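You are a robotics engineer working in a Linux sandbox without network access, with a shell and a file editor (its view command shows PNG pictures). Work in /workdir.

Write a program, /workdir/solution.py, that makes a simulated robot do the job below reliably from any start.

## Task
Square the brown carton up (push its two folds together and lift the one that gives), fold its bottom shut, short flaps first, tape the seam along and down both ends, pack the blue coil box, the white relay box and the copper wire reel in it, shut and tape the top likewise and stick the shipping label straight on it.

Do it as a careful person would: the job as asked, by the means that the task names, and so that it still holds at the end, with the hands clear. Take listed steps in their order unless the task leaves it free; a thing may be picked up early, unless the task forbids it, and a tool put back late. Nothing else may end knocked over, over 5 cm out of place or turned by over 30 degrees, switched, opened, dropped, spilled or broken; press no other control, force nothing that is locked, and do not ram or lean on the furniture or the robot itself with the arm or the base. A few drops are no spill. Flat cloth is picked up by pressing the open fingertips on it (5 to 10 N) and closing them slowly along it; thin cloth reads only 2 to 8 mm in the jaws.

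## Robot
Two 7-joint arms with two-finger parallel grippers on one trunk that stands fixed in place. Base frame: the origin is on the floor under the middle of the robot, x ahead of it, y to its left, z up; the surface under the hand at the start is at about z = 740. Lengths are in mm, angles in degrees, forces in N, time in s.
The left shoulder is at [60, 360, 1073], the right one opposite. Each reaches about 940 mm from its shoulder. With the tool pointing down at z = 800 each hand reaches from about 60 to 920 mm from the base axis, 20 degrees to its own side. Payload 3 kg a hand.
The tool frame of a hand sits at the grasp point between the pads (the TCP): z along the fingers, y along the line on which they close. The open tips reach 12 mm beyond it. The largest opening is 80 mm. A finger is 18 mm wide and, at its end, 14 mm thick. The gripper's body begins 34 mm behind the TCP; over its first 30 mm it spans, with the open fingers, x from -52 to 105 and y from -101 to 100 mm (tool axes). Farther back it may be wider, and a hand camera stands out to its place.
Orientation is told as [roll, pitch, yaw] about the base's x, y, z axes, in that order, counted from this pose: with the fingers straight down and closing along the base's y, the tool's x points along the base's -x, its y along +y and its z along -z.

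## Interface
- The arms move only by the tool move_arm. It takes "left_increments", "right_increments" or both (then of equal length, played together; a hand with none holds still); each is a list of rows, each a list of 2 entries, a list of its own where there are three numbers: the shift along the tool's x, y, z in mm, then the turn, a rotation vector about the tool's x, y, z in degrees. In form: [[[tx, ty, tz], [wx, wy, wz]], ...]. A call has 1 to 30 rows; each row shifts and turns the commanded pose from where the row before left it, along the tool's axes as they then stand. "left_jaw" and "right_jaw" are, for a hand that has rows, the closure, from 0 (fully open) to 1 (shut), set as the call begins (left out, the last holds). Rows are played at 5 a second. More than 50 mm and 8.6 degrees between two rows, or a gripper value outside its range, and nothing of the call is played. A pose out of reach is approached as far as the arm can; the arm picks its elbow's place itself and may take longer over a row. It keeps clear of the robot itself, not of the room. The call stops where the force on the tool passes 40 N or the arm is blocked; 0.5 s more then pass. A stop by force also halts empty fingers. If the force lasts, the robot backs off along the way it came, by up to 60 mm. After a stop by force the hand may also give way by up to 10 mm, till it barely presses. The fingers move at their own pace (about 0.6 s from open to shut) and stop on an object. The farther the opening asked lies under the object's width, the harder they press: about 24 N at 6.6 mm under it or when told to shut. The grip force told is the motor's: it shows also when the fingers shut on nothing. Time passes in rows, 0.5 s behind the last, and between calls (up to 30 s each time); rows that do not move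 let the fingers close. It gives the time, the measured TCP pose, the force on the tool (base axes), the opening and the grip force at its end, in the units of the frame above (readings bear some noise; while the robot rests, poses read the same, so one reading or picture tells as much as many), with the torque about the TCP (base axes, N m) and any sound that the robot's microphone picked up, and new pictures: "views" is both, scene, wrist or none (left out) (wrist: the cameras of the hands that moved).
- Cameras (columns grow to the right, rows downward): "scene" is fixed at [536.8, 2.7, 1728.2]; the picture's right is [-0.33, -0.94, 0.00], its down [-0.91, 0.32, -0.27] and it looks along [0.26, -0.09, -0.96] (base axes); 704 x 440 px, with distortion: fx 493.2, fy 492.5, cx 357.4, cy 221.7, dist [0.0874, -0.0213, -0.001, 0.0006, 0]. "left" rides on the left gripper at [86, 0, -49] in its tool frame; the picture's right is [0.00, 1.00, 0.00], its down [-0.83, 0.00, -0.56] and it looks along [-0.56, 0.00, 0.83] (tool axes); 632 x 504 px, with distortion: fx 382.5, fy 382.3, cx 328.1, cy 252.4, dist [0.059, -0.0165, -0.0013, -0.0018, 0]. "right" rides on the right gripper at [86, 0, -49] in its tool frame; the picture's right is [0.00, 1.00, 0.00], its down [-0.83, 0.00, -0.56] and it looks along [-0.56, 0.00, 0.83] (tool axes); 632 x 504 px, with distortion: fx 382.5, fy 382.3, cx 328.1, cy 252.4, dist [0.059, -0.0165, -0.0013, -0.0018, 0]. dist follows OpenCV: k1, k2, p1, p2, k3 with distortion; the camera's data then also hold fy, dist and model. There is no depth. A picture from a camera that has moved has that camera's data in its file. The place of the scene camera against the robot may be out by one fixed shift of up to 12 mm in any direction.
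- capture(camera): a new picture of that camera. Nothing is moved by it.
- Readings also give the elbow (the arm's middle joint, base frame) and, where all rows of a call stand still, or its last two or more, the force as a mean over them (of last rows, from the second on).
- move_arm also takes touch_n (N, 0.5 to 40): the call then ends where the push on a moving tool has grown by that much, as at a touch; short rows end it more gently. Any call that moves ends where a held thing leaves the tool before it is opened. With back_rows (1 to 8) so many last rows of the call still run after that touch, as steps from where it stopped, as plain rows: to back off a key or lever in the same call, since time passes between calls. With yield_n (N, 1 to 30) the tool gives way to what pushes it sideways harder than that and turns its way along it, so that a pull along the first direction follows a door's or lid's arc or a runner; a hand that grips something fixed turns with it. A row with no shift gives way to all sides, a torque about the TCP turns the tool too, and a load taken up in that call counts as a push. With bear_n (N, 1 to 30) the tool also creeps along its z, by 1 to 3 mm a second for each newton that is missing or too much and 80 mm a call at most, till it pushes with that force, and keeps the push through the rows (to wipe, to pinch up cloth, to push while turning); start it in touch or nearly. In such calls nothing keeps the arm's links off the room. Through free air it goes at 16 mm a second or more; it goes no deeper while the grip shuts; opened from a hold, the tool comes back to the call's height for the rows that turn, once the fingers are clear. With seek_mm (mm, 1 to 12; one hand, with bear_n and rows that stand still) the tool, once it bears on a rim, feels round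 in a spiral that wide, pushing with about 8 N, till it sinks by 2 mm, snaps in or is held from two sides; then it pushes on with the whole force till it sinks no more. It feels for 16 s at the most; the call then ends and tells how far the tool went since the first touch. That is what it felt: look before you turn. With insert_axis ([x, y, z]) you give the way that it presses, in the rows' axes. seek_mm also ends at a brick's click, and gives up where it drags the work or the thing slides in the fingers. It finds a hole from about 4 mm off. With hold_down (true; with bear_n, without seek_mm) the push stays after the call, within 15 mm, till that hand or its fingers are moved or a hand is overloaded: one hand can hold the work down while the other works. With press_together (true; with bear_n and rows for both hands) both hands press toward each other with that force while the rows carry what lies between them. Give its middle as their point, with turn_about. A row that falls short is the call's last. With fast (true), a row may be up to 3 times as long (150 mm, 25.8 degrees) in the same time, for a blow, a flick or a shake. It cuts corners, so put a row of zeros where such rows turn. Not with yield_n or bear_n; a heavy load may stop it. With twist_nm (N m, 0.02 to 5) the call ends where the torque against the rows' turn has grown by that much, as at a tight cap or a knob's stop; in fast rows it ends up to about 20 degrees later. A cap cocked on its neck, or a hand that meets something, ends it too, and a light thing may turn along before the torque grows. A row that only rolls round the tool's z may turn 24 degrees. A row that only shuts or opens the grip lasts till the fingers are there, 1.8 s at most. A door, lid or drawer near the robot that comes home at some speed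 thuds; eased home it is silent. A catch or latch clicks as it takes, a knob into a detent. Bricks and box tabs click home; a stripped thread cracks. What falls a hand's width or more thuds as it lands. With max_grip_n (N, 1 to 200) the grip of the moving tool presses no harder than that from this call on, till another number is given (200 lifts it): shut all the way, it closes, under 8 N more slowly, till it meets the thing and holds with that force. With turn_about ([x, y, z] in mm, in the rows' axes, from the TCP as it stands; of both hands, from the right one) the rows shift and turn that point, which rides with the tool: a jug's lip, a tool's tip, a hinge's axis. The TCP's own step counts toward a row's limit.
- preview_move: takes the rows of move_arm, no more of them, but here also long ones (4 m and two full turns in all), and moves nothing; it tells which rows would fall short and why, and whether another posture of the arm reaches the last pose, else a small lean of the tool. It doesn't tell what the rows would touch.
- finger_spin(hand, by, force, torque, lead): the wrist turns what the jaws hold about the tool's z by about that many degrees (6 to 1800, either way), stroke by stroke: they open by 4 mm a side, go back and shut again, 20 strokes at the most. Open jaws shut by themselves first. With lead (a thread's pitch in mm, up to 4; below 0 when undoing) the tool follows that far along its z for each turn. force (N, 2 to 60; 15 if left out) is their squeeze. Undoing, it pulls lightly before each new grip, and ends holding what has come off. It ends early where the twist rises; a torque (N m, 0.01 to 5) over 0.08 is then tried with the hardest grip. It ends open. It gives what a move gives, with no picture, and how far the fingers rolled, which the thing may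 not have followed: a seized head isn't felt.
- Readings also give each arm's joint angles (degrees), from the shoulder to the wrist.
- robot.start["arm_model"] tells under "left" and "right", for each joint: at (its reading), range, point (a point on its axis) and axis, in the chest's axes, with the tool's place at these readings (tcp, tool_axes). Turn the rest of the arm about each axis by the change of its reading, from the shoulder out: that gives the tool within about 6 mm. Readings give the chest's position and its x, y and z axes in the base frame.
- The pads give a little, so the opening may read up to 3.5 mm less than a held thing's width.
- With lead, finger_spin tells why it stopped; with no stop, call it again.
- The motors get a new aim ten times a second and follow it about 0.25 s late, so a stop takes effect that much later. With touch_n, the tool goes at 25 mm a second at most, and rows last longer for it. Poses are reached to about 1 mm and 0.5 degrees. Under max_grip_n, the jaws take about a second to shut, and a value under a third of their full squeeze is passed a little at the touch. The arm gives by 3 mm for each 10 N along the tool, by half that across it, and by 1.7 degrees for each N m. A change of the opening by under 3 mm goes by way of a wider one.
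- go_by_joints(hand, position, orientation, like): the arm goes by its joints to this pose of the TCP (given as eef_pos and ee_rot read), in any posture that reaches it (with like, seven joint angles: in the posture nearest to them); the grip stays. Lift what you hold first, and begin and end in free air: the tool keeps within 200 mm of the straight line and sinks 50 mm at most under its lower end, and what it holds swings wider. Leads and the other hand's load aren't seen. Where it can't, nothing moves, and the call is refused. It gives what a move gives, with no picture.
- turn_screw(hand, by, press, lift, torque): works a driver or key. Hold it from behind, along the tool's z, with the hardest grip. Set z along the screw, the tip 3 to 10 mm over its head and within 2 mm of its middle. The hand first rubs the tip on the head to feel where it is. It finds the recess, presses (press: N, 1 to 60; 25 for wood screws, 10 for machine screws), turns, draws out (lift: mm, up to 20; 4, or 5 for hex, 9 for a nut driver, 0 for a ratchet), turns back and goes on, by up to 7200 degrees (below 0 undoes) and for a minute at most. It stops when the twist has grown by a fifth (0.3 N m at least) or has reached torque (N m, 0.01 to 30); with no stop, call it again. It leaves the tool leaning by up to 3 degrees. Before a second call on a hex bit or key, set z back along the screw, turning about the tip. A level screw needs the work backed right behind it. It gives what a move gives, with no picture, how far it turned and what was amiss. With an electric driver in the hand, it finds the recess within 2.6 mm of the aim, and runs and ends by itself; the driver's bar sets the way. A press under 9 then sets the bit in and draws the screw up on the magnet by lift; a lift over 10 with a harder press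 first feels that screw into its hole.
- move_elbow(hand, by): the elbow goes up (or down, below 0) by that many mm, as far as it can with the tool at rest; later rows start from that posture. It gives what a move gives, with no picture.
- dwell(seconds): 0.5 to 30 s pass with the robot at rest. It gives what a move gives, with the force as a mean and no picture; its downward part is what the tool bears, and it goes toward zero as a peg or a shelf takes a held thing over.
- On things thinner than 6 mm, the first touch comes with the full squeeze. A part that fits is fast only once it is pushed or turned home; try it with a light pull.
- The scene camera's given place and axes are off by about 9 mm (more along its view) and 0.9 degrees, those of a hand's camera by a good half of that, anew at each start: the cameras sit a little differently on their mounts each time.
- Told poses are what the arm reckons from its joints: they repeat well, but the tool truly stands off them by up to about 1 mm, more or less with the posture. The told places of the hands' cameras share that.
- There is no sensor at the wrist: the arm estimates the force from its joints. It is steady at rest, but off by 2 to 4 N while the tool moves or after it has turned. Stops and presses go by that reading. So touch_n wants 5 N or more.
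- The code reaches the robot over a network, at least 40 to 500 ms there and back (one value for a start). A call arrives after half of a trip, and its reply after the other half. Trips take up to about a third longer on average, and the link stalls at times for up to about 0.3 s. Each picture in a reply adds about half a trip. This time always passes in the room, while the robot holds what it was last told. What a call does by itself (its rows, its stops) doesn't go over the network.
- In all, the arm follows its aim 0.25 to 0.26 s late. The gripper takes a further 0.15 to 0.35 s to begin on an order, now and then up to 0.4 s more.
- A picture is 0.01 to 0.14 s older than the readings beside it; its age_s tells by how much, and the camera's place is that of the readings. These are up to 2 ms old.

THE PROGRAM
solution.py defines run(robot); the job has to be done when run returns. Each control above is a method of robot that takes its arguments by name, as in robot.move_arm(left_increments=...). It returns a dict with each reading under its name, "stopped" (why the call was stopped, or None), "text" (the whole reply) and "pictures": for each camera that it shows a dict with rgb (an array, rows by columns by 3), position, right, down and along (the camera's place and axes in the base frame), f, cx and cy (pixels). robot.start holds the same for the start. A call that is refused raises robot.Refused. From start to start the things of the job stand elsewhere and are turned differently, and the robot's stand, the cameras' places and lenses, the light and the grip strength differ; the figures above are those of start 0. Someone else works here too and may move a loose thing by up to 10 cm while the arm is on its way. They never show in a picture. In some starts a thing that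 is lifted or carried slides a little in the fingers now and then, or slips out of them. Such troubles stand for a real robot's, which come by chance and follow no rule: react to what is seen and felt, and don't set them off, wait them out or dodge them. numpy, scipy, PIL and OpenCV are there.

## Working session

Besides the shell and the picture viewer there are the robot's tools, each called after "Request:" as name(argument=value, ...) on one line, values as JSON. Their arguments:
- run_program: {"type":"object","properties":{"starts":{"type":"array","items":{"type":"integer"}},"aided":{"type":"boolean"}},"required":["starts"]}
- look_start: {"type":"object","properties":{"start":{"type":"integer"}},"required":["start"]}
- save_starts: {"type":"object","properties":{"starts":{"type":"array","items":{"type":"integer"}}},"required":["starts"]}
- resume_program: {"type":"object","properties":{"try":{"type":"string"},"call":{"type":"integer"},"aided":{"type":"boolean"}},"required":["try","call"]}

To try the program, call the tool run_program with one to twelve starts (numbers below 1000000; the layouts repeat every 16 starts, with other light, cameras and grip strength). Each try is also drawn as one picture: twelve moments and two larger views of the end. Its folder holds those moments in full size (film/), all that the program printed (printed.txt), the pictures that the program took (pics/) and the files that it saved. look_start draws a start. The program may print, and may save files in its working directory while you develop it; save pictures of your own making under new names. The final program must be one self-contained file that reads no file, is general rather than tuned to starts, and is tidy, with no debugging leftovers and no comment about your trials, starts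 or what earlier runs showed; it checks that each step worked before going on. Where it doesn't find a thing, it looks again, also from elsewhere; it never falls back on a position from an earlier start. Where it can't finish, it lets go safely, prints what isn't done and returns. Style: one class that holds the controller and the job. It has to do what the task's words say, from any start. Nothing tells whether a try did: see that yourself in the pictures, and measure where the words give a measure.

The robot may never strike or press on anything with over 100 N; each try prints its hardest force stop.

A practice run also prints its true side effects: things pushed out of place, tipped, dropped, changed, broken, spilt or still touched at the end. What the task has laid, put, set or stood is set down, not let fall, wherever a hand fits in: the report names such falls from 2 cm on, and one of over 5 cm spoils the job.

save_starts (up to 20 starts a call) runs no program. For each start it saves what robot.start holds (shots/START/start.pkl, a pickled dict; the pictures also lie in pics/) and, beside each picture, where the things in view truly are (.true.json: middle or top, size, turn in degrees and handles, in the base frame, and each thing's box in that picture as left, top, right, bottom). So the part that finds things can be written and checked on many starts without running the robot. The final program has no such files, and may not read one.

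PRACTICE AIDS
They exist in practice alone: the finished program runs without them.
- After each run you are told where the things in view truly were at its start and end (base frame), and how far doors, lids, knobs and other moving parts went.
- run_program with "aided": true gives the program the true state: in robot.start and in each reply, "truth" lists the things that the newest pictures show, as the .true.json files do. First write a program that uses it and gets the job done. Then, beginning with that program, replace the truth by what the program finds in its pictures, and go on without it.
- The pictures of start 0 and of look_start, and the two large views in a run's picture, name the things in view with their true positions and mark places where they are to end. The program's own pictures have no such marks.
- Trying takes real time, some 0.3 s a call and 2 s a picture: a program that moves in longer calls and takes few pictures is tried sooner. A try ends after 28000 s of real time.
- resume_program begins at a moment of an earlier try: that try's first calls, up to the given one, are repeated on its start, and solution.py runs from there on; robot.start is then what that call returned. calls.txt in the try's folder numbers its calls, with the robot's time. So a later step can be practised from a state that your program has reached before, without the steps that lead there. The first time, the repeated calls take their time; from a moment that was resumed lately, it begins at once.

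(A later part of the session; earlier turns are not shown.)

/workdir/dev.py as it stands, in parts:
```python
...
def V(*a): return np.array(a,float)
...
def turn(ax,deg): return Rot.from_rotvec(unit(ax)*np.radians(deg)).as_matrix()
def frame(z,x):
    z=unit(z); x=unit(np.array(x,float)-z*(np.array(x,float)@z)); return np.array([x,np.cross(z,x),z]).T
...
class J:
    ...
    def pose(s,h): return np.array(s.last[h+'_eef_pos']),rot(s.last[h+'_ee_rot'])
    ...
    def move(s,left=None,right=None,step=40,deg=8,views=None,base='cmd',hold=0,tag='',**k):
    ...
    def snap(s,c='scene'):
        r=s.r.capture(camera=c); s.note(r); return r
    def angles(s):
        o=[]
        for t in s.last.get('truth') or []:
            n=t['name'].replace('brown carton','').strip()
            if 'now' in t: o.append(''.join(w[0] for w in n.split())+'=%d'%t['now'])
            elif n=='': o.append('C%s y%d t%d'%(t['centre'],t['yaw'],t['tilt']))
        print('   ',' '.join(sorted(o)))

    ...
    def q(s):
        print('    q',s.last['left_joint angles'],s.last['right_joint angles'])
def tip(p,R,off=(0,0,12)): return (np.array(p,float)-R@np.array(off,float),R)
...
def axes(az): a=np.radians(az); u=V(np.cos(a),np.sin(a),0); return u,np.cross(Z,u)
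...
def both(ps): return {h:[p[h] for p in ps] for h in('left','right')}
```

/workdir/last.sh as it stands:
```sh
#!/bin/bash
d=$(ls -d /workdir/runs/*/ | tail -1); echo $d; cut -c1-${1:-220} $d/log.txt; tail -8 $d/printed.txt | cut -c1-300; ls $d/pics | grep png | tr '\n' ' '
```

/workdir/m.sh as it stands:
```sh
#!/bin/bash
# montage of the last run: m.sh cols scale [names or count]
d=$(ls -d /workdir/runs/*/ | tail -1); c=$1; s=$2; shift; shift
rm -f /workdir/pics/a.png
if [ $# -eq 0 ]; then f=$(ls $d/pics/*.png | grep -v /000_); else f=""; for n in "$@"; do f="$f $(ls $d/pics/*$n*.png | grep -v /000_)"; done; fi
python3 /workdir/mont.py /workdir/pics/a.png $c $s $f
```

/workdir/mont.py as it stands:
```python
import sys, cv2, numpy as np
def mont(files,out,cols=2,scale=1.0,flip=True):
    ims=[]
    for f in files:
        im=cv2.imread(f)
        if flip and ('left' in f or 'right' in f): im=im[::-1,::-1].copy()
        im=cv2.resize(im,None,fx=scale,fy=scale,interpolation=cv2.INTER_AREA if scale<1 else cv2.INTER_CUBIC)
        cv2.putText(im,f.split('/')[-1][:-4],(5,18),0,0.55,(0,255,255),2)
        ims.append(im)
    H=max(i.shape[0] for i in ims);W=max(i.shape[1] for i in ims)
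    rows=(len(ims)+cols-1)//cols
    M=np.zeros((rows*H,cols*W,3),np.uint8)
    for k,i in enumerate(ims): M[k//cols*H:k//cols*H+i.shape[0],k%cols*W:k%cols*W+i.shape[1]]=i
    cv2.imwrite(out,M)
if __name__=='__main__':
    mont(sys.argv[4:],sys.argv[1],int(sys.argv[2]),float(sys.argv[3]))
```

View /workdir/pics/a.png

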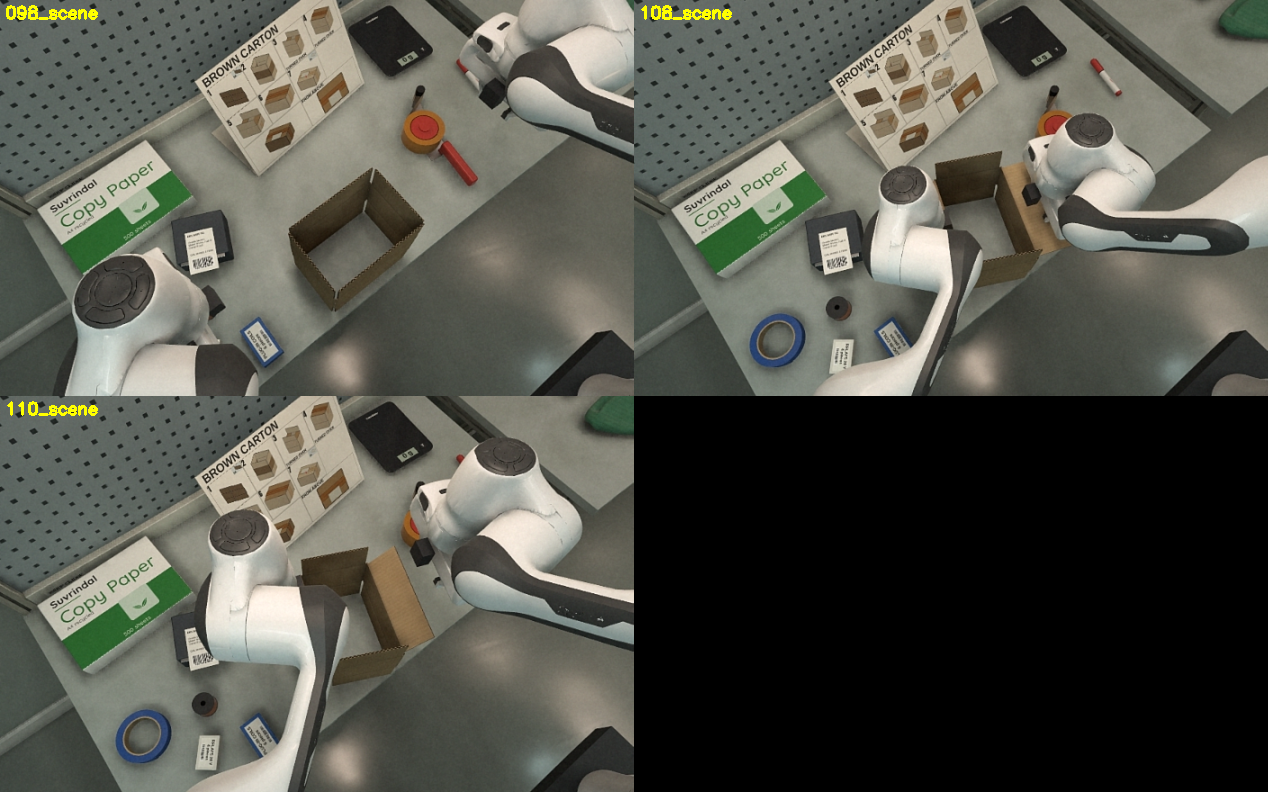

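```bash
cd /workdir
cat > solution.py <<'E'
import sys; sys.path.insert(0,'/workdir')
from dev import *
from dev import print
def run(robot):
    j=J(robot); j.snap(); j.angles()
    C=V(690,-152.5,0); AZ=-20
    s,w=axes(AZ); H=C+Z*913
    def sp(a,r,gap=0):
        ts={'left':np.interp(a,[90,130],[28,10]),'right':np.interp(a,[0,70,130],[0,10,5])}
        a=np.radians(a); o={}
        for h,g in(('left',-1),('right',1)):
            t=np.radians(ts[h]); d=Z*np.cos(a)-g*s*np.sin(a); n=g*s*np.cos(a)+Z*np.sin(a)
            R=frame(-Z*np.cos(t)-g*s*np.sin(t),g*s)
            o[h]=tip(H+g*s*110+d*r+n*(3.5+gap),R,(9 if n@R[:,0]<0 else -9,0,12))
        return o
    p,R=j.pose('right'); 
    j.move(right=[(p+Z*20,turn(Z,a)@R) for a in(30,60,90)],left=[j.pose('left')]*3)
    j.move(**both([sp(0,150,15),sp(0,58,15)]),left_jaw=.3,right_jaw=.3); j.angles(); j.q()
    for aa in((0,10,20,30,40,50,60),(70,80),(90,100),(110,120),(127,133)):
        j.move(**both([sp(a,np.interp(a,[90,130],[56,46])) for a in aa]),step=12,hold=2); j.angles()
    j.snap(); j.q()
    j.move(**both([sp(110,50),sp(90,55),sp(80,55,10)]),step=20); j.angles()
    o=sp(80,55,110); j.move(left=(o['left'][0]+V(-50,150,0),o['left'][1]),right=(o['right'][0]+V(-100,-200,0),o['right'][1])); j.angles()
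    j.snap()
E
```

```text
(no output)
```

Request:
resume_program(try="021_start9", call=80, aided=true)

```text
start 9: the program ran to its end; ended at 174 s after 12 calls; force stops 0; side effects: none; picture: runs/022_start9/film.png
truly, at the start (base frame, mm): brown carton middle [694.0, -136.0, 742.0], turned -81.0 degrees; blue coil box middle [724.0, 60.0, 758.0], turned -120.0 degrees; brown carton inside top [650.0, -143.0, 818.0], turned -81.0 degrees; white relay box middle [668.0, 259.0, 757.0], turned 141.0 degrees; copper wire reel middle [762.0, 212.0, 760.0], turned -32.0 degrees; shipping label middle [864.0, 142.0, 815.0], turned -114.0 degrees; brown carton left bottom flap middle [604.0, -115.0, 748.0], turned to 0.0 degrees (shut 90.0, open 0.0); brown carton front bottom flap middle [606.0, -150.0, 742.0], turned to 0.0 degrees (shut 90.0, open 0.0); brown carton back bottom flap middle [629.0, -298.0, 751.0], turned to 0.0 degrees (shut 90.0, open 0.0); brown carton left wall middle [688.0, -101.0, 748.0], turned to 2.0 degrees (shut 90.0, open 0.0); masking tape middle [790.0, 355.0, 752.0], turned -90.0 degrees; brown carton back wall middle [717.0, -284.0, 751.0], turned to 178.0 degrees (shut 90.0, open 0.0); label feeder middle [894.0, 129.0, 777.0], turned -114.0 degrees; brown carton left top flap middle [772.0, -88.0, 748.0], turned to 0.0 degrees (shut 90.0, open 0.0); brown carton front top flap middle [781.0, -122.0, 742.0], turned to 0.0 degrees (shut 90.0, open 0.0); brown carton back top flap middle [805.0, -270.0, 751.0], turned to 0.0 degrees (shut 90.0, open 0.0)
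truly, at the end (base frame, mm): brown carton middle [660.0, -236.0, 866.0], turned -23.0 degrees; blue coil box middle [621.0, 150.0, 758.0], turned 0.0 degrees; brown carton inside top [690.0, -165.0, 911.0], turned -23.0 degrees; white relay box middle [668.0, 259.0, 757.0], turned 141.0 degrees; copper wire reel middle [762.0, 212.0, 760.0], turned -32.0 degrees; shipping label middle [864.0, 142.0, 815.0], turned -114.0 degrees; brown carton front bottom flap middle [649.0, -261.0, 944.0], turned to -46.0 degrees (shut 90.0, open 0.0); brown carton left bottom flap middle [617.0, -134.0, 934.0], turned to 57.9 degrees (shut 90.0, open 0.0); brown carton back bottom flap middle [732.0, -70.0, 944.0], turned to -45.5 degrees (shut 90.0, open 0.0); brown carton left wall middle [588.0, -121.0, 866.0], turned to 89.3 degrees (shut 90.0, open 0.0); brown carton right bottom flap middle [764.0, -196.0, 934.0], turned to 57.2 degrees (shut 90.0, open 0.0); brown carton back wall middle [721.0, -95.0, 866.0], turned to 90.7 degrees (shut 90.0, open 0.0); brown carton right wall middle [794.0, -209.0, 866.0], turned to 89.3 degrees (shut 90.0, open 0.0); brown carton front top flap middle [660.0, -235.0, 778.0], turned to 0.7 degrees (shut 90.0, open 0.0); brown carton left top flap middle [588.0, -121.0, 782.0], turned to -0.0 degrees (shut 90.0, open 0.0); red tape gun middle [758.0, -507.0, 769.0], turned -8.0 degrees
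truly, parts that move: brown carton left bottom flap turns from 90 (shut) to 0 (open) degrees: 0 at the start, 0 to 108 on the way, 57.9 at the end; brown carton front bottom flap turns from 90 (shut) to 0 (open) degrees: 0 at the start, -90.4 to 0.2 on the way, -46 at the end; brown carton back bottom flap turns from 90 (shut) to 0 (open) degrees: 0 at the start, -89.7 to 0 on the way, -45.5 at the end; brown carton left wall turns from 90 (shut) to 0 (open) degrees: 2 at the start, 2 to 90.3 on the way, 89.3 at the end; brown carton back wall turns from 90 (shut) to 0 (open) degrees: 178 at the start, 89.7 to 178 on the way, 90.7 at the end; brown carton left top flap turns from 90 (shut) to 0 (open) degrees: 0 at the start, 0 to 0 on the way, -0 at the end; brown carton front top flap turns from 90 (shut) to 0 (open) degrees: 0 at the start, 0 to 0.7 on the way, 0.7 at the end; brown carton back top flap turns from 90 (shut) to 0 (open) degrees: 0 at the start, 0 to 1.4 on the way, 1 at the end
```

```bash
cd /workdir; ./last.sh 150; tail -2 runs/022*/calls.txt; ./m.sh 2 0.9
```

```text
/workdir/runs/022_start9/
    C[656.0, -222.0, 866.0] y-20 t90 bbf=-45 btf=0 bw=95 fbf=-46 ftf=0 lbf=0 ltf=0 lw=84 rbf=0 rtf=0 rw=84
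156.1  l at [ 729.1  -15.1 1081.7] err [ 0.2  0.  -0.2] 0.0 F [-2.7 -1.   1. ] w 55.9  
156.1  r at [ 631.2 -284.6 1101.3] err [ 0.4  0.6 -0.1] 0.4 F [4.2 3.  4. ] w 56.2  
160.0  l at [ 556.9 -104.3  976.9] err [ 0.4 -0.4 -0.5] 0.1 F [ 0.3 -1.8 -1.6] w 55.9  
160.0  r at [ 819.9 -199.5  983. ] err [0.7 0.  0. ] 0.3 F [4.3 4.3 3. ] w 56.2  
    C[656.0, -222.0, 866.0] y-20 t90 btf=0 bw=95 fbf=-46 ftf=0 lbf=0 ltf=0 lw=84 rbf=0 rtf=0 rw=84
    q [-5.1, 31.9, 53.6, 110.7, -64.7, 37.4, 67.8] [-3.2, 54.1, 29.4, 53.5, -24.2, 77.6, -139.5]
162.7  l at [ 616.9 -126.4  950.9] err [-0.9 -0.2  0.5] 0.1 F [-1.8 -0.5  0.9] w 55.9  
162.7  r at [ 760.6 -178.4  956.1] err [ 1.1 -0.6  1.5] 0.5 F [7.7 1.7 6.1] w 56.2  
    C[665.0, -226.0, 866.0] y-20 t90 btf=0 bw=89 fbf=-46 ftf=0 lbf=58 ltf=0 lw=90 rbf=58 rtf=0 rw=90
164.3  l at [ 639.7 -134.6  941.7] err [-0.4 -0.3  0.7] 0.0 F [-2.9 -0.8  0.4] w 55.9  
164.3  r at [ 753.5 -175.6  938.4] err [ 1.2 -0.4  1.8] 0.1 F [6.8 2.7 7.3] w 56.2  
    C[672.0, -228.0, 866.0] y-19 t90 btf=1 bw=89 fbf=-46 ftf=0 lbf=76 ltf=0 lw=90 rbf=78 rtf=0 rw=90
165.5  l at [ 642.  -134.6  928.1] err [ 2.  -0.3  6.3] 2.2 F [ 0.  -1.   2.4] w 55.9  {'left hand out of reach, approached as far as the arm can': 'r
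165.5  r at [ 736.8 -169.1  921. ] err [0.4 0.3 0.8] 0.5 F [2.1 2.9 6.7] w 56.2  {'left hand out of reach, approached as far as the arm can': 'row 3 (
    C[671.0, -227.0, 866.0] y-19 t90 btf=1 bw=89 fbf=-46 ftf=0 lbf=91 ltf=0 lw=90 rbf=96 rtf=0 rw=90
167.9  l at [ 639.1 -133.6  917.6] err [ 6.  -1.8 11.9] 6.2 F [ 0.9 -2.4  0.2] w 55.9 stopped in row 4 (left hand): the arm was blocked (hand on somet
167.9  r at [ 740.3 -170.9  914.4] err [-4.7  1.6  9.8] 0.8 F [5.4 6.  5.4] w 56.2 stopped in row 4 (left hand): the arm was blocked (hand on somethin
    C[668.0, -226.0, 866.0] y-20 t90 btf=1 bw=90 fbf=-46 ftf=0 lbf=103 ltf=0 lw=89 rbf=104 rtf=0 rw=89
168.7  l at [ 637.9 -132.9  913.5] err [11.  -3.4 15.9] 9.0 F [ 2.2 -2.2  1.7] w 55.9  {'left hand out of reach, approached as far as the arm can': 'r
168.7  r at [ 739.9 -170.7  914.1] err [-12.2   4.4  17.2] 1.6 F [2.7 6.5 5.5] w 56.2  {'left hand out of reach, approached as far as the arm can': 'r
    C[668.0, -226.0, 866.0] y-20 t90 btf=1 bw=90 fbf=-46 ftf=0 lbf=108 ltf=0 lw=89 rbf=104 rtf=0 rw=89
    q [4.6, 52.4, 48.7, 86.0, -59.9, 48.6, 53.5] [-29.0, 67.7, 71.4, 77.6, -57.8, 81.2, -119.2]
170.6  l at [ 636.6 -133.5  949.5] err [-0.9 -0.1 -1.2] 0.4 F [ 1.5 -0.8 -0.5] w 55.9  
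170.6  r at [ 755.2 -176.9  945.6] err [ 0.4 -0.8 -0.7] 0.2 F [2.5 4.  5.6] w 56.2  
    C[670.0, -227.0, 866.0] y-20 t90 bbf=-45 btf=1 bw=92 fbf=-46 lbf=66 ltf=0 lw=88 rbf=73 rtf=0 rw=88
173.4  l at [ 570.8   22.7 1048.2] err [-0.4  0.2 -0.9] 0.3 F [ 0.4 -0.9 -2. ] w 55.9  
173.4  r at [ 672.5 -381.2 1043.2] err [ 1.4  0.8 -1.5] 0.3 F [3.8 5.8 3.3] w 56.2  
    C[660.0, -236.0, 866.0] y-23 t90 bbf=-45 bw=90 fbf=-46 ftf=0 lbf=57 ltf=0 lw=89 rbf=57 rw=89
112_scene.png 121_scene.png 124_scene.png 91 173.4 s move_arm
92 173.7 s capture
```

View /workdir/pics/a.png

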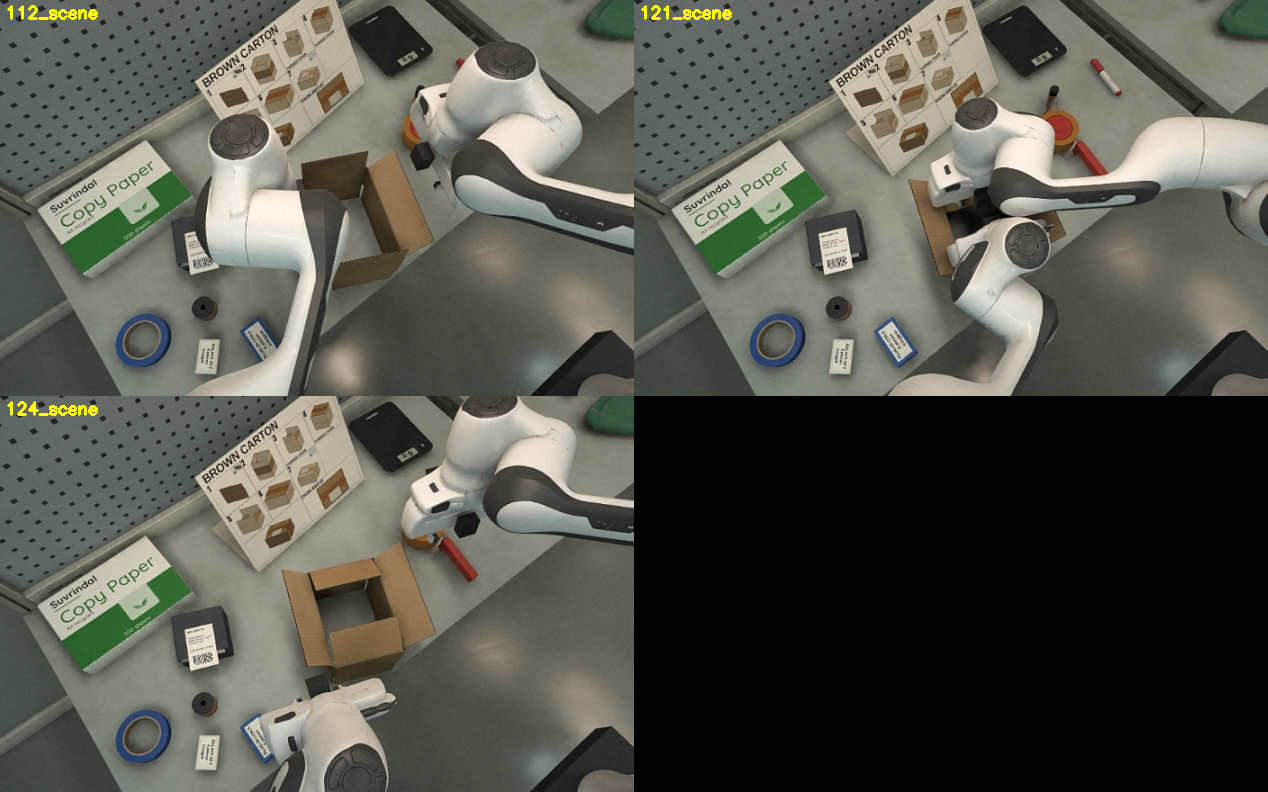

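```bash
cd /workdir
cat > solution.py <<'E'
import sys; sys.path.insert(0,'/workdir')
from dev import *
from dev import print
def run(robot):
    j=J(robot); j.snap(); j.angles()
    C=V(690,-152.5,0); AZ=-20
    s,w=axes(AZ); H=C+Z*913
    def fp(H,e,a,r,t,gap=0):
        a=np.radians(a); t=np.radians(t); d=Z*np.cos(a)-e*np.sin(a); n=e*np.cos(a)+Z*np.sin(a)
        R=frame(-Z*np.cos(t)-e*np.sin(t),e)
        return tip(H+d*r+n*(3.5+gap),R,(9 if n@R[:,0]<0 else -9,0,12))
    def N(a,r,t,gap=0): return fp(H-s*110,-s,a,r,t,gap)
    def F(a,r,t,gap=0): return fp(H+s*110,s,a,r,t,gap)
    p,R=j.pose('right'); 
    j.move(right=[(p+Z*20,turn(Z,a)@R) for a in(30,60,90)],left=[j.pose('left')]*3)
    j.move(left=[N(0,150,35,15),N(0,58,35,15)],right=[F(0,150,0,15),F(0,58,0,15)],left_jaw=.3,right_jaw=.3); j.angles()
    aa=range(0,81,10); r=lambda a: np.interp(a,[20,80],[58,44])
    j.move(left=[N(a,r(a),35) for a in aa],right=[F(a,r(a),a/10) for a in aa],step=12); j.angles()
    j.move(right=[F(a,44,8-(a-80)/15) for a in (90,100,110,120,127,133)],step=10,hold=3); j.angles()
    j.move(right=[F(110,44,5),F(80,44,5,5),F(90,44,5,130)],step=20); j.angles()
    j.move(right=(j.cmd['right'][0]+V(-60,-200,20),turn(Z,-60)@j.cmd['right'][1]))
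    j.move(left=[N(a,44,t) for a,t in ((90,25),(100,15),(110,10),(120,8),(127,6),(133,5))],step=10,hold=3); j.angles()
    j.move(left=[N(110,44,8),N(80,44,8,5),N(90,44,8,130)],step=20); j.angles()
    H=C+Z*917
    def L(a,r,t,gap=0): return fp(H+w*75,w,a,r,t,gap)
    def Rr(a,r,t,gap=0): return fp(H-w*75,-w,a,r,t,gap)
    def two(*a): return dict(left=L(*a),right=Rr(*a))
    j.move(**both([two(0,150,30,80)])); j.angles(); j.snap()
    j.move(**both([two(0,100,35,75),two(-46,68,35,15)])); j.angles(); j.q()
    j.move(**both([two(a,np.interp(a,[-46,0],[66,58]),35) for a in range(-45,46,15)]),step=15); j.angles()
    j.move(**both([two(a,55,35) for a in (55,65,75)]),step=10); j.angles()
    j.move(**both([two(a,50,35) for a in (82,88,92)]),step=8,hold=3); j.angles(); j.q()
    j.snap()
E
```

```text
(no output)
```

Request:
resume_program(try="021_start9", call=80, aided=true)

```text
start 9: the program ran to its end; ended at 188 s after 16 calls; force stops 3, the hardest at 55 N; side effects: sp carton back bottom is still touched; sp carton front bottom is still touched; picture: runs/023_start9/film.png
truly, at the start (base frame, mm): brown carton middle [694.0, -136.0, 742.0], turned -81.0 degrees; blue coil box middle [724.0, 60.0, 758.0], turned -120.0 degrees; brown carton inside top [650.0, -143.0, 818.0], turned -81.0 degrees; white relay box middle [668.0, 259.0, 757.0], turned 141.0 degrees; copper wire reel middle [762.0, 212.0, 760.0], turned -32.0 degrees; shipping label middle [864.0, 142.0, 815.0], turned -114.0 degrees; brown carton left bottom flap middle [604.0, -115.0, 748.0], turned to 0.0 degrees (shut 90.0, open 0.0); brown carton front bottom flap middle [606.0, -150.0, 742.0], turned to 0.0 degrees (shut 90.0, open 0.0); brown carton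 back bottom flap middle [629.0, -298.0, 751.0], turned to 0.0 degrees (shut 90.0, open 0.0); brown carton left wall middle [688.0, -101.0, 748.0], turned to 2.0 degrees (shut 90.0, open 0.0); masking tape middle [790.0, 355.0, 752.0], turned -90.0 degrees; brown carton back wall middle [717.0, -284.0, 751.0], turned to 178.0 degrees (shut 90.0, open 0.0); label feeder middle [894.0, 129.0, 777.0], turned -114.0 degrees; brown carton left top flap middle [772.0, -88.0, 748.0], turned to 0.0 degrees (shut 90.0, open 0.0); brown carton front top flap middle [781.0, -122.0, 742.0], turned to 0.0 degrees (shut 90.0, open 0.0); brown carton back top flap middle [805.0, -270.0, 751.0], turned to 0.0 degrees (shut 90.0, open 0.0)
truly, at the end (base frame, mm): brown carton middle [667.0, -220.0, 866.0], turned -20.0 degrees; blue coil box middle [621.0, 150.0, 758.0], turned 0.0 degrees; brown carton inside top [693.0, -148.0, 911.0], turned -20.0 degrees; white relay box middle [668.0, 259.0, 757.0], turned 141.0 degrees; copper wire reel middle [762.0, 212.0, 760.0], turned -32.0 degrees; shipping label middle [864.0, 142.0, 815.0], turned -114.0 degrees; brown carton back bottom flap middle [719.0, -79.0, 955.0], turned to 5.9 degrees (shut 90.0, open 0.0); brown carton front bottom flap middle [669.0, -216.0, 955.0], turned to 6.5 degrees (shut 90.0, open 0.0); brown carton back wall middle [720.0, -76.0, 866.0], turned to 90.2 degrees (shut 90.0, open 0.0); brown carton right bottom flap middle [766.0, -174.0, 930.0], turned to 64.7 degrees (shut 90.0, open 0.0); brown carton left bottom flap middle [622.0, -122.0, 928.0], turned to 67.7 degrees (shut 90.0, open 0.0); brown carton right wall middle [799.0, -186.0, 866.0], turned to 89.8 degrees (shut 90.0, open 0.0);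 brown carton left wall middle [588.0, -110.0, 866.0], turned to 89.8 degrees (shut 90.0, open 0.0); brown carton front top flap middle [667.0, -221.0, 778.0], turned to -1.4 degrees (shut 90.0, open 0.0); brown carton back top flap middle [720.0, -77.0, 778.0], turned to 1.4 degrees (shut 90.0, open 0.0); brown carton right top flap middle [799.0, -186.0, 782.0], turned to 0.1 degrees (shut 90.0, open 0.0)
truly, parts that move: brown carton left bottom flap turns from 90 (shut) to 0 (open) degrees: 0 at the start, 0 to 128.7 on the way, 67.7 at the end; brown carton front bottom flap turns from 90 (shut) to 0 (open) degrees: 0 at the start, -46.2 to 6.5 on the way, 6.5 at the end; brown carton back bottom flap turns from 90 (shut) to 0 (open) degrees: 0 at the start, -47 to 6.1 on the way, 5.9 at the end; brown carton left wall turns from 90 (shut) to 0 (open) degrees: 2 at the start, 2 to 90.3 on the way, 89.8 at the end; brown carton back wall turns from 90 (shut) to 0 (open) degrees: 178 at the start, 89.7 to 178 on the way, 90.2 at the end; brown carton left top flap turns from 90 (shut) to 0 (open) degrees: 0 at the start, 0 to 0 on the way, -0 at the end; brown carton front top flap turns from 90 (shut) to 0 (open) degrees: 0 at the start, -1.4 to 0.3 on the way, -1.4 at the end; brown carton back top flap turns from 90 (shut) to 0 (open) degrees: 0 at the start, 0 to 1.4 on the way, 1.4 at the end
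```

```bash
cd /workdir; ./last.sh 150; tail -2 runs/023*/calls.txt; ./m.sh 2 0.9
```

```text
/workdir/runs/023_start9/
    C[656.0, -222.0, 866.0] y-20 t90 bbf=-45 btf=0 bw=95 fbf=-46 ftf=0 lbf=0 ltf=0 lw=84 rbf=0 rw=84
156.1  l at [ 729.1  -15.1 1081.7] err [ 0.2  0.  -0.2] 0.0 F [-2.7 -1.   1. ] w 55.9  
156.1  r at [ 631.2 -284.6 1101.3] err [ 0.4  0.6 -0.1] 0.4 F [4.2 3.  4. ] w 56.2  
160.0  l at [ 555.5 -104.1  974.7] err [-0.4 -0.4 -1. ] 0.3 F [ 0.  -2.2 -1.4] w 55.9  
160.0  r at [ 820.2 -199.3  983.1] err [1.  0.2 0.1] 0.3 F [4.3 4.5 3.4] w 56.2  
    C[656.0, -222.0, 866.0] y-20 t90 bbf=-45 bw=95 fbf=-46 ftf=0 lbf=0 ltf=0 lw=84 rbf=0 rtf=0 rw=84
162.9  l at [ 628.3 -129.6  941.9] err [1.1 0.1 2.8] 0.3 F [ 2.6 -2.3  3.8] w 55.9  
162.9  r at [ 763.5 -178.5  937.2] err [0.3 0.6 2.5] 0.4 F [1.  2.9 7. ] w 56.2  
    C[671.0, -227.0, 866.0] y-20 t90 bbf=-45 btf=1 bw=89 fbf=-46 lbf=72 ltf=0 lw=90 rbf=77 rtf=0 rw=90
165.5  r at [ 753.5 -174.5  901.1] err [0.2 1.1 2.9] 0.4 F [-1.6  3.8  9. ] w 55.9  
    C[670.0, -227.0, 866.0] y-19 t90 bbf=-47 btf=1 bw=89 fbf=-46 ftf=0 lbf=74 lw=90 rbf=122 rtf=0 rw=90
168.2  r at [ 744.5 -171.8 1059.1] err [-0.1  0.6 -0.1] 0.3 F [4.2 3.5 2.4] w 56.2  
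    C[670.0, -227.0, 866.0] y-19 t90 bbf=-45 btf=1 bw=89 fbf=-46 ftf=0 lbf=75 ltf=0 lw=90 rbf=64 rw=90
170.4  r at [ 685.2 -372.4 1079.7] err [ 0.6 -0.   0.5] 0.2 F [2.8 3.2 3. ] w 56.2  
173.2  l at [ 627.6 -129.8  901.3] err [ 1.  -0.4  3. ] 0.3 F [ 1.4 -0.9  6.4] w 55.9  
    C[669.0, -223.0, 866.0] y-18 t90 bbf=-46 btf=1 bw=91 fbf=-46 ftf=0 lbf=128 ltf=0 lw=88 rbf=64 rw=88
175.9  l at [ 634.7 -132.1 1059.4] err [-0.1  0.3 -0.2] 0.2 F [-1.1  0.2 -1.2] w 55.9  
    C[652.0, -220.0, 866.0] y-20 t90 bbf=-45 btf=1 bw=92 fbf=-46 ftf=0 lbf=67 ltf=0 lw=87 rbf=64 rw=87
178.9  l at [ 748.7    9.4 1072.7] err [-0.2 -0.  -0.2] 0.1 F [ 0.1 -2.5 -0.2] w 55.9  
178.9  r at [ 631.7 -315.4 1073. ] err [ 0.6 -1.   0.1] 0.2 F [3.2 3.  2.8] w 56.2  
    C[652.0, -220.0, 866.0] y-20 t90 bbf=-45 btf=1 bw=92 fbf=-46 ftf=0 lbf=67 lw=87 rbf=64 rw=87
181.3  l at [741.4 -10.4 955.6] err [-0.3  0.2  0. ] 0.2 F [-0.5 -2.1 -2.6] w 55.9  
181.3  r at [ 639.2 -294.6  956. ] err [ 0.9 -0.2  0.4] 0.5 F [3.5 2.1 3.6] w 56.2  
    C[652.0, -220.0, 866.0] y-20 t90 bbf=-45 btf=1 bw=92 fbf=-46 ftf=0 lbf=67 ltf=0 lw=87 rbf=64 rtf=0 rw=87
    q [-15.8, 78.5, 78.4, 62.8, -41.5, 71.7, -71.7] [-23.5, 12.8, 25.0, 125.7, 46.3, 39.0, -106.0]
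184.6  l at [724.1 -70.8 977.7] err [16.8 34.  12.5] 1.0 F [-2.1 -1.2 -0.1] w 55.9 stopped in row 14 (right hand): the force on the tool passed its li
184.6  r at [ 669.6 -235.4  978.2] err [ -3.1 -35.2  13. ] 0.8 F [ 1.9 -0.2  3.9] w 56.2 stopped in row 14 (right hand): the force on the tool passed 
    C[663.0, -222.0, 866.0] y-20 t90 bbf=6 btf=1 bw=90 fbf=6 ftf=-1 lbf=67 ltf=0 lw=89 rbf=64 rtf=0 rw=89
186.0  l at [726.6 -69.8 978.1] err [29.  61.8 28.5] 1.6 F [ 0.2  1.3 -1.7] w 55.9 stopped in row 4 (right hand): the force on the tool passed its lim
186.0  r at [ 672.8 -234.4  978.5] err [ -9.6 -61.   28.9] 1.1 F [ 0.9 -2.5  4. ] w 56.2 stopped in row 4 (right hand): the force on the tool passed i
    C[666.0, -221.0, 867.0] y-20 t90 bbf=5 btf=1 bw=90 fbf=6 ftf=-1 lbf=67 ltf=0 lw=89 rbf=64 rtf=0 rw=89
187.4  l at [729.3 -69.3 975.9] err [30.9 60.3 42.2] 1.6 F [-2.9  1.6  2. ] w 56.2 stopped in row 5 (right hand): the force on the tool passed its lim
187.4  r at [ 675.6 -234.4  975.4] err [ -6.  -59.   41.7] 1.3 F [-1.3 -3.9  7.6] w 56.2 stopped in row 5 (right hand): the force on the tool passed i
    C[667.0, -220.0, 866.0] y-20 t90 bbf=5 btf=1 bw=90 fbf=6 ftf=-1 lbf=67 ltf=0 lw=89 rbf=64 rtf=0 rw=89
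    q [-6.8, 75.4, 74.5, 56.3, -38.2, 71.8, -69.2] [-17.4, 16.7, 25.6, 118.4, 39.6, 37.1, -94.1]
113_scene.png 125_scene.png 130_scene.png 95 187.4 s move_arm
96 187.5 s capture
```

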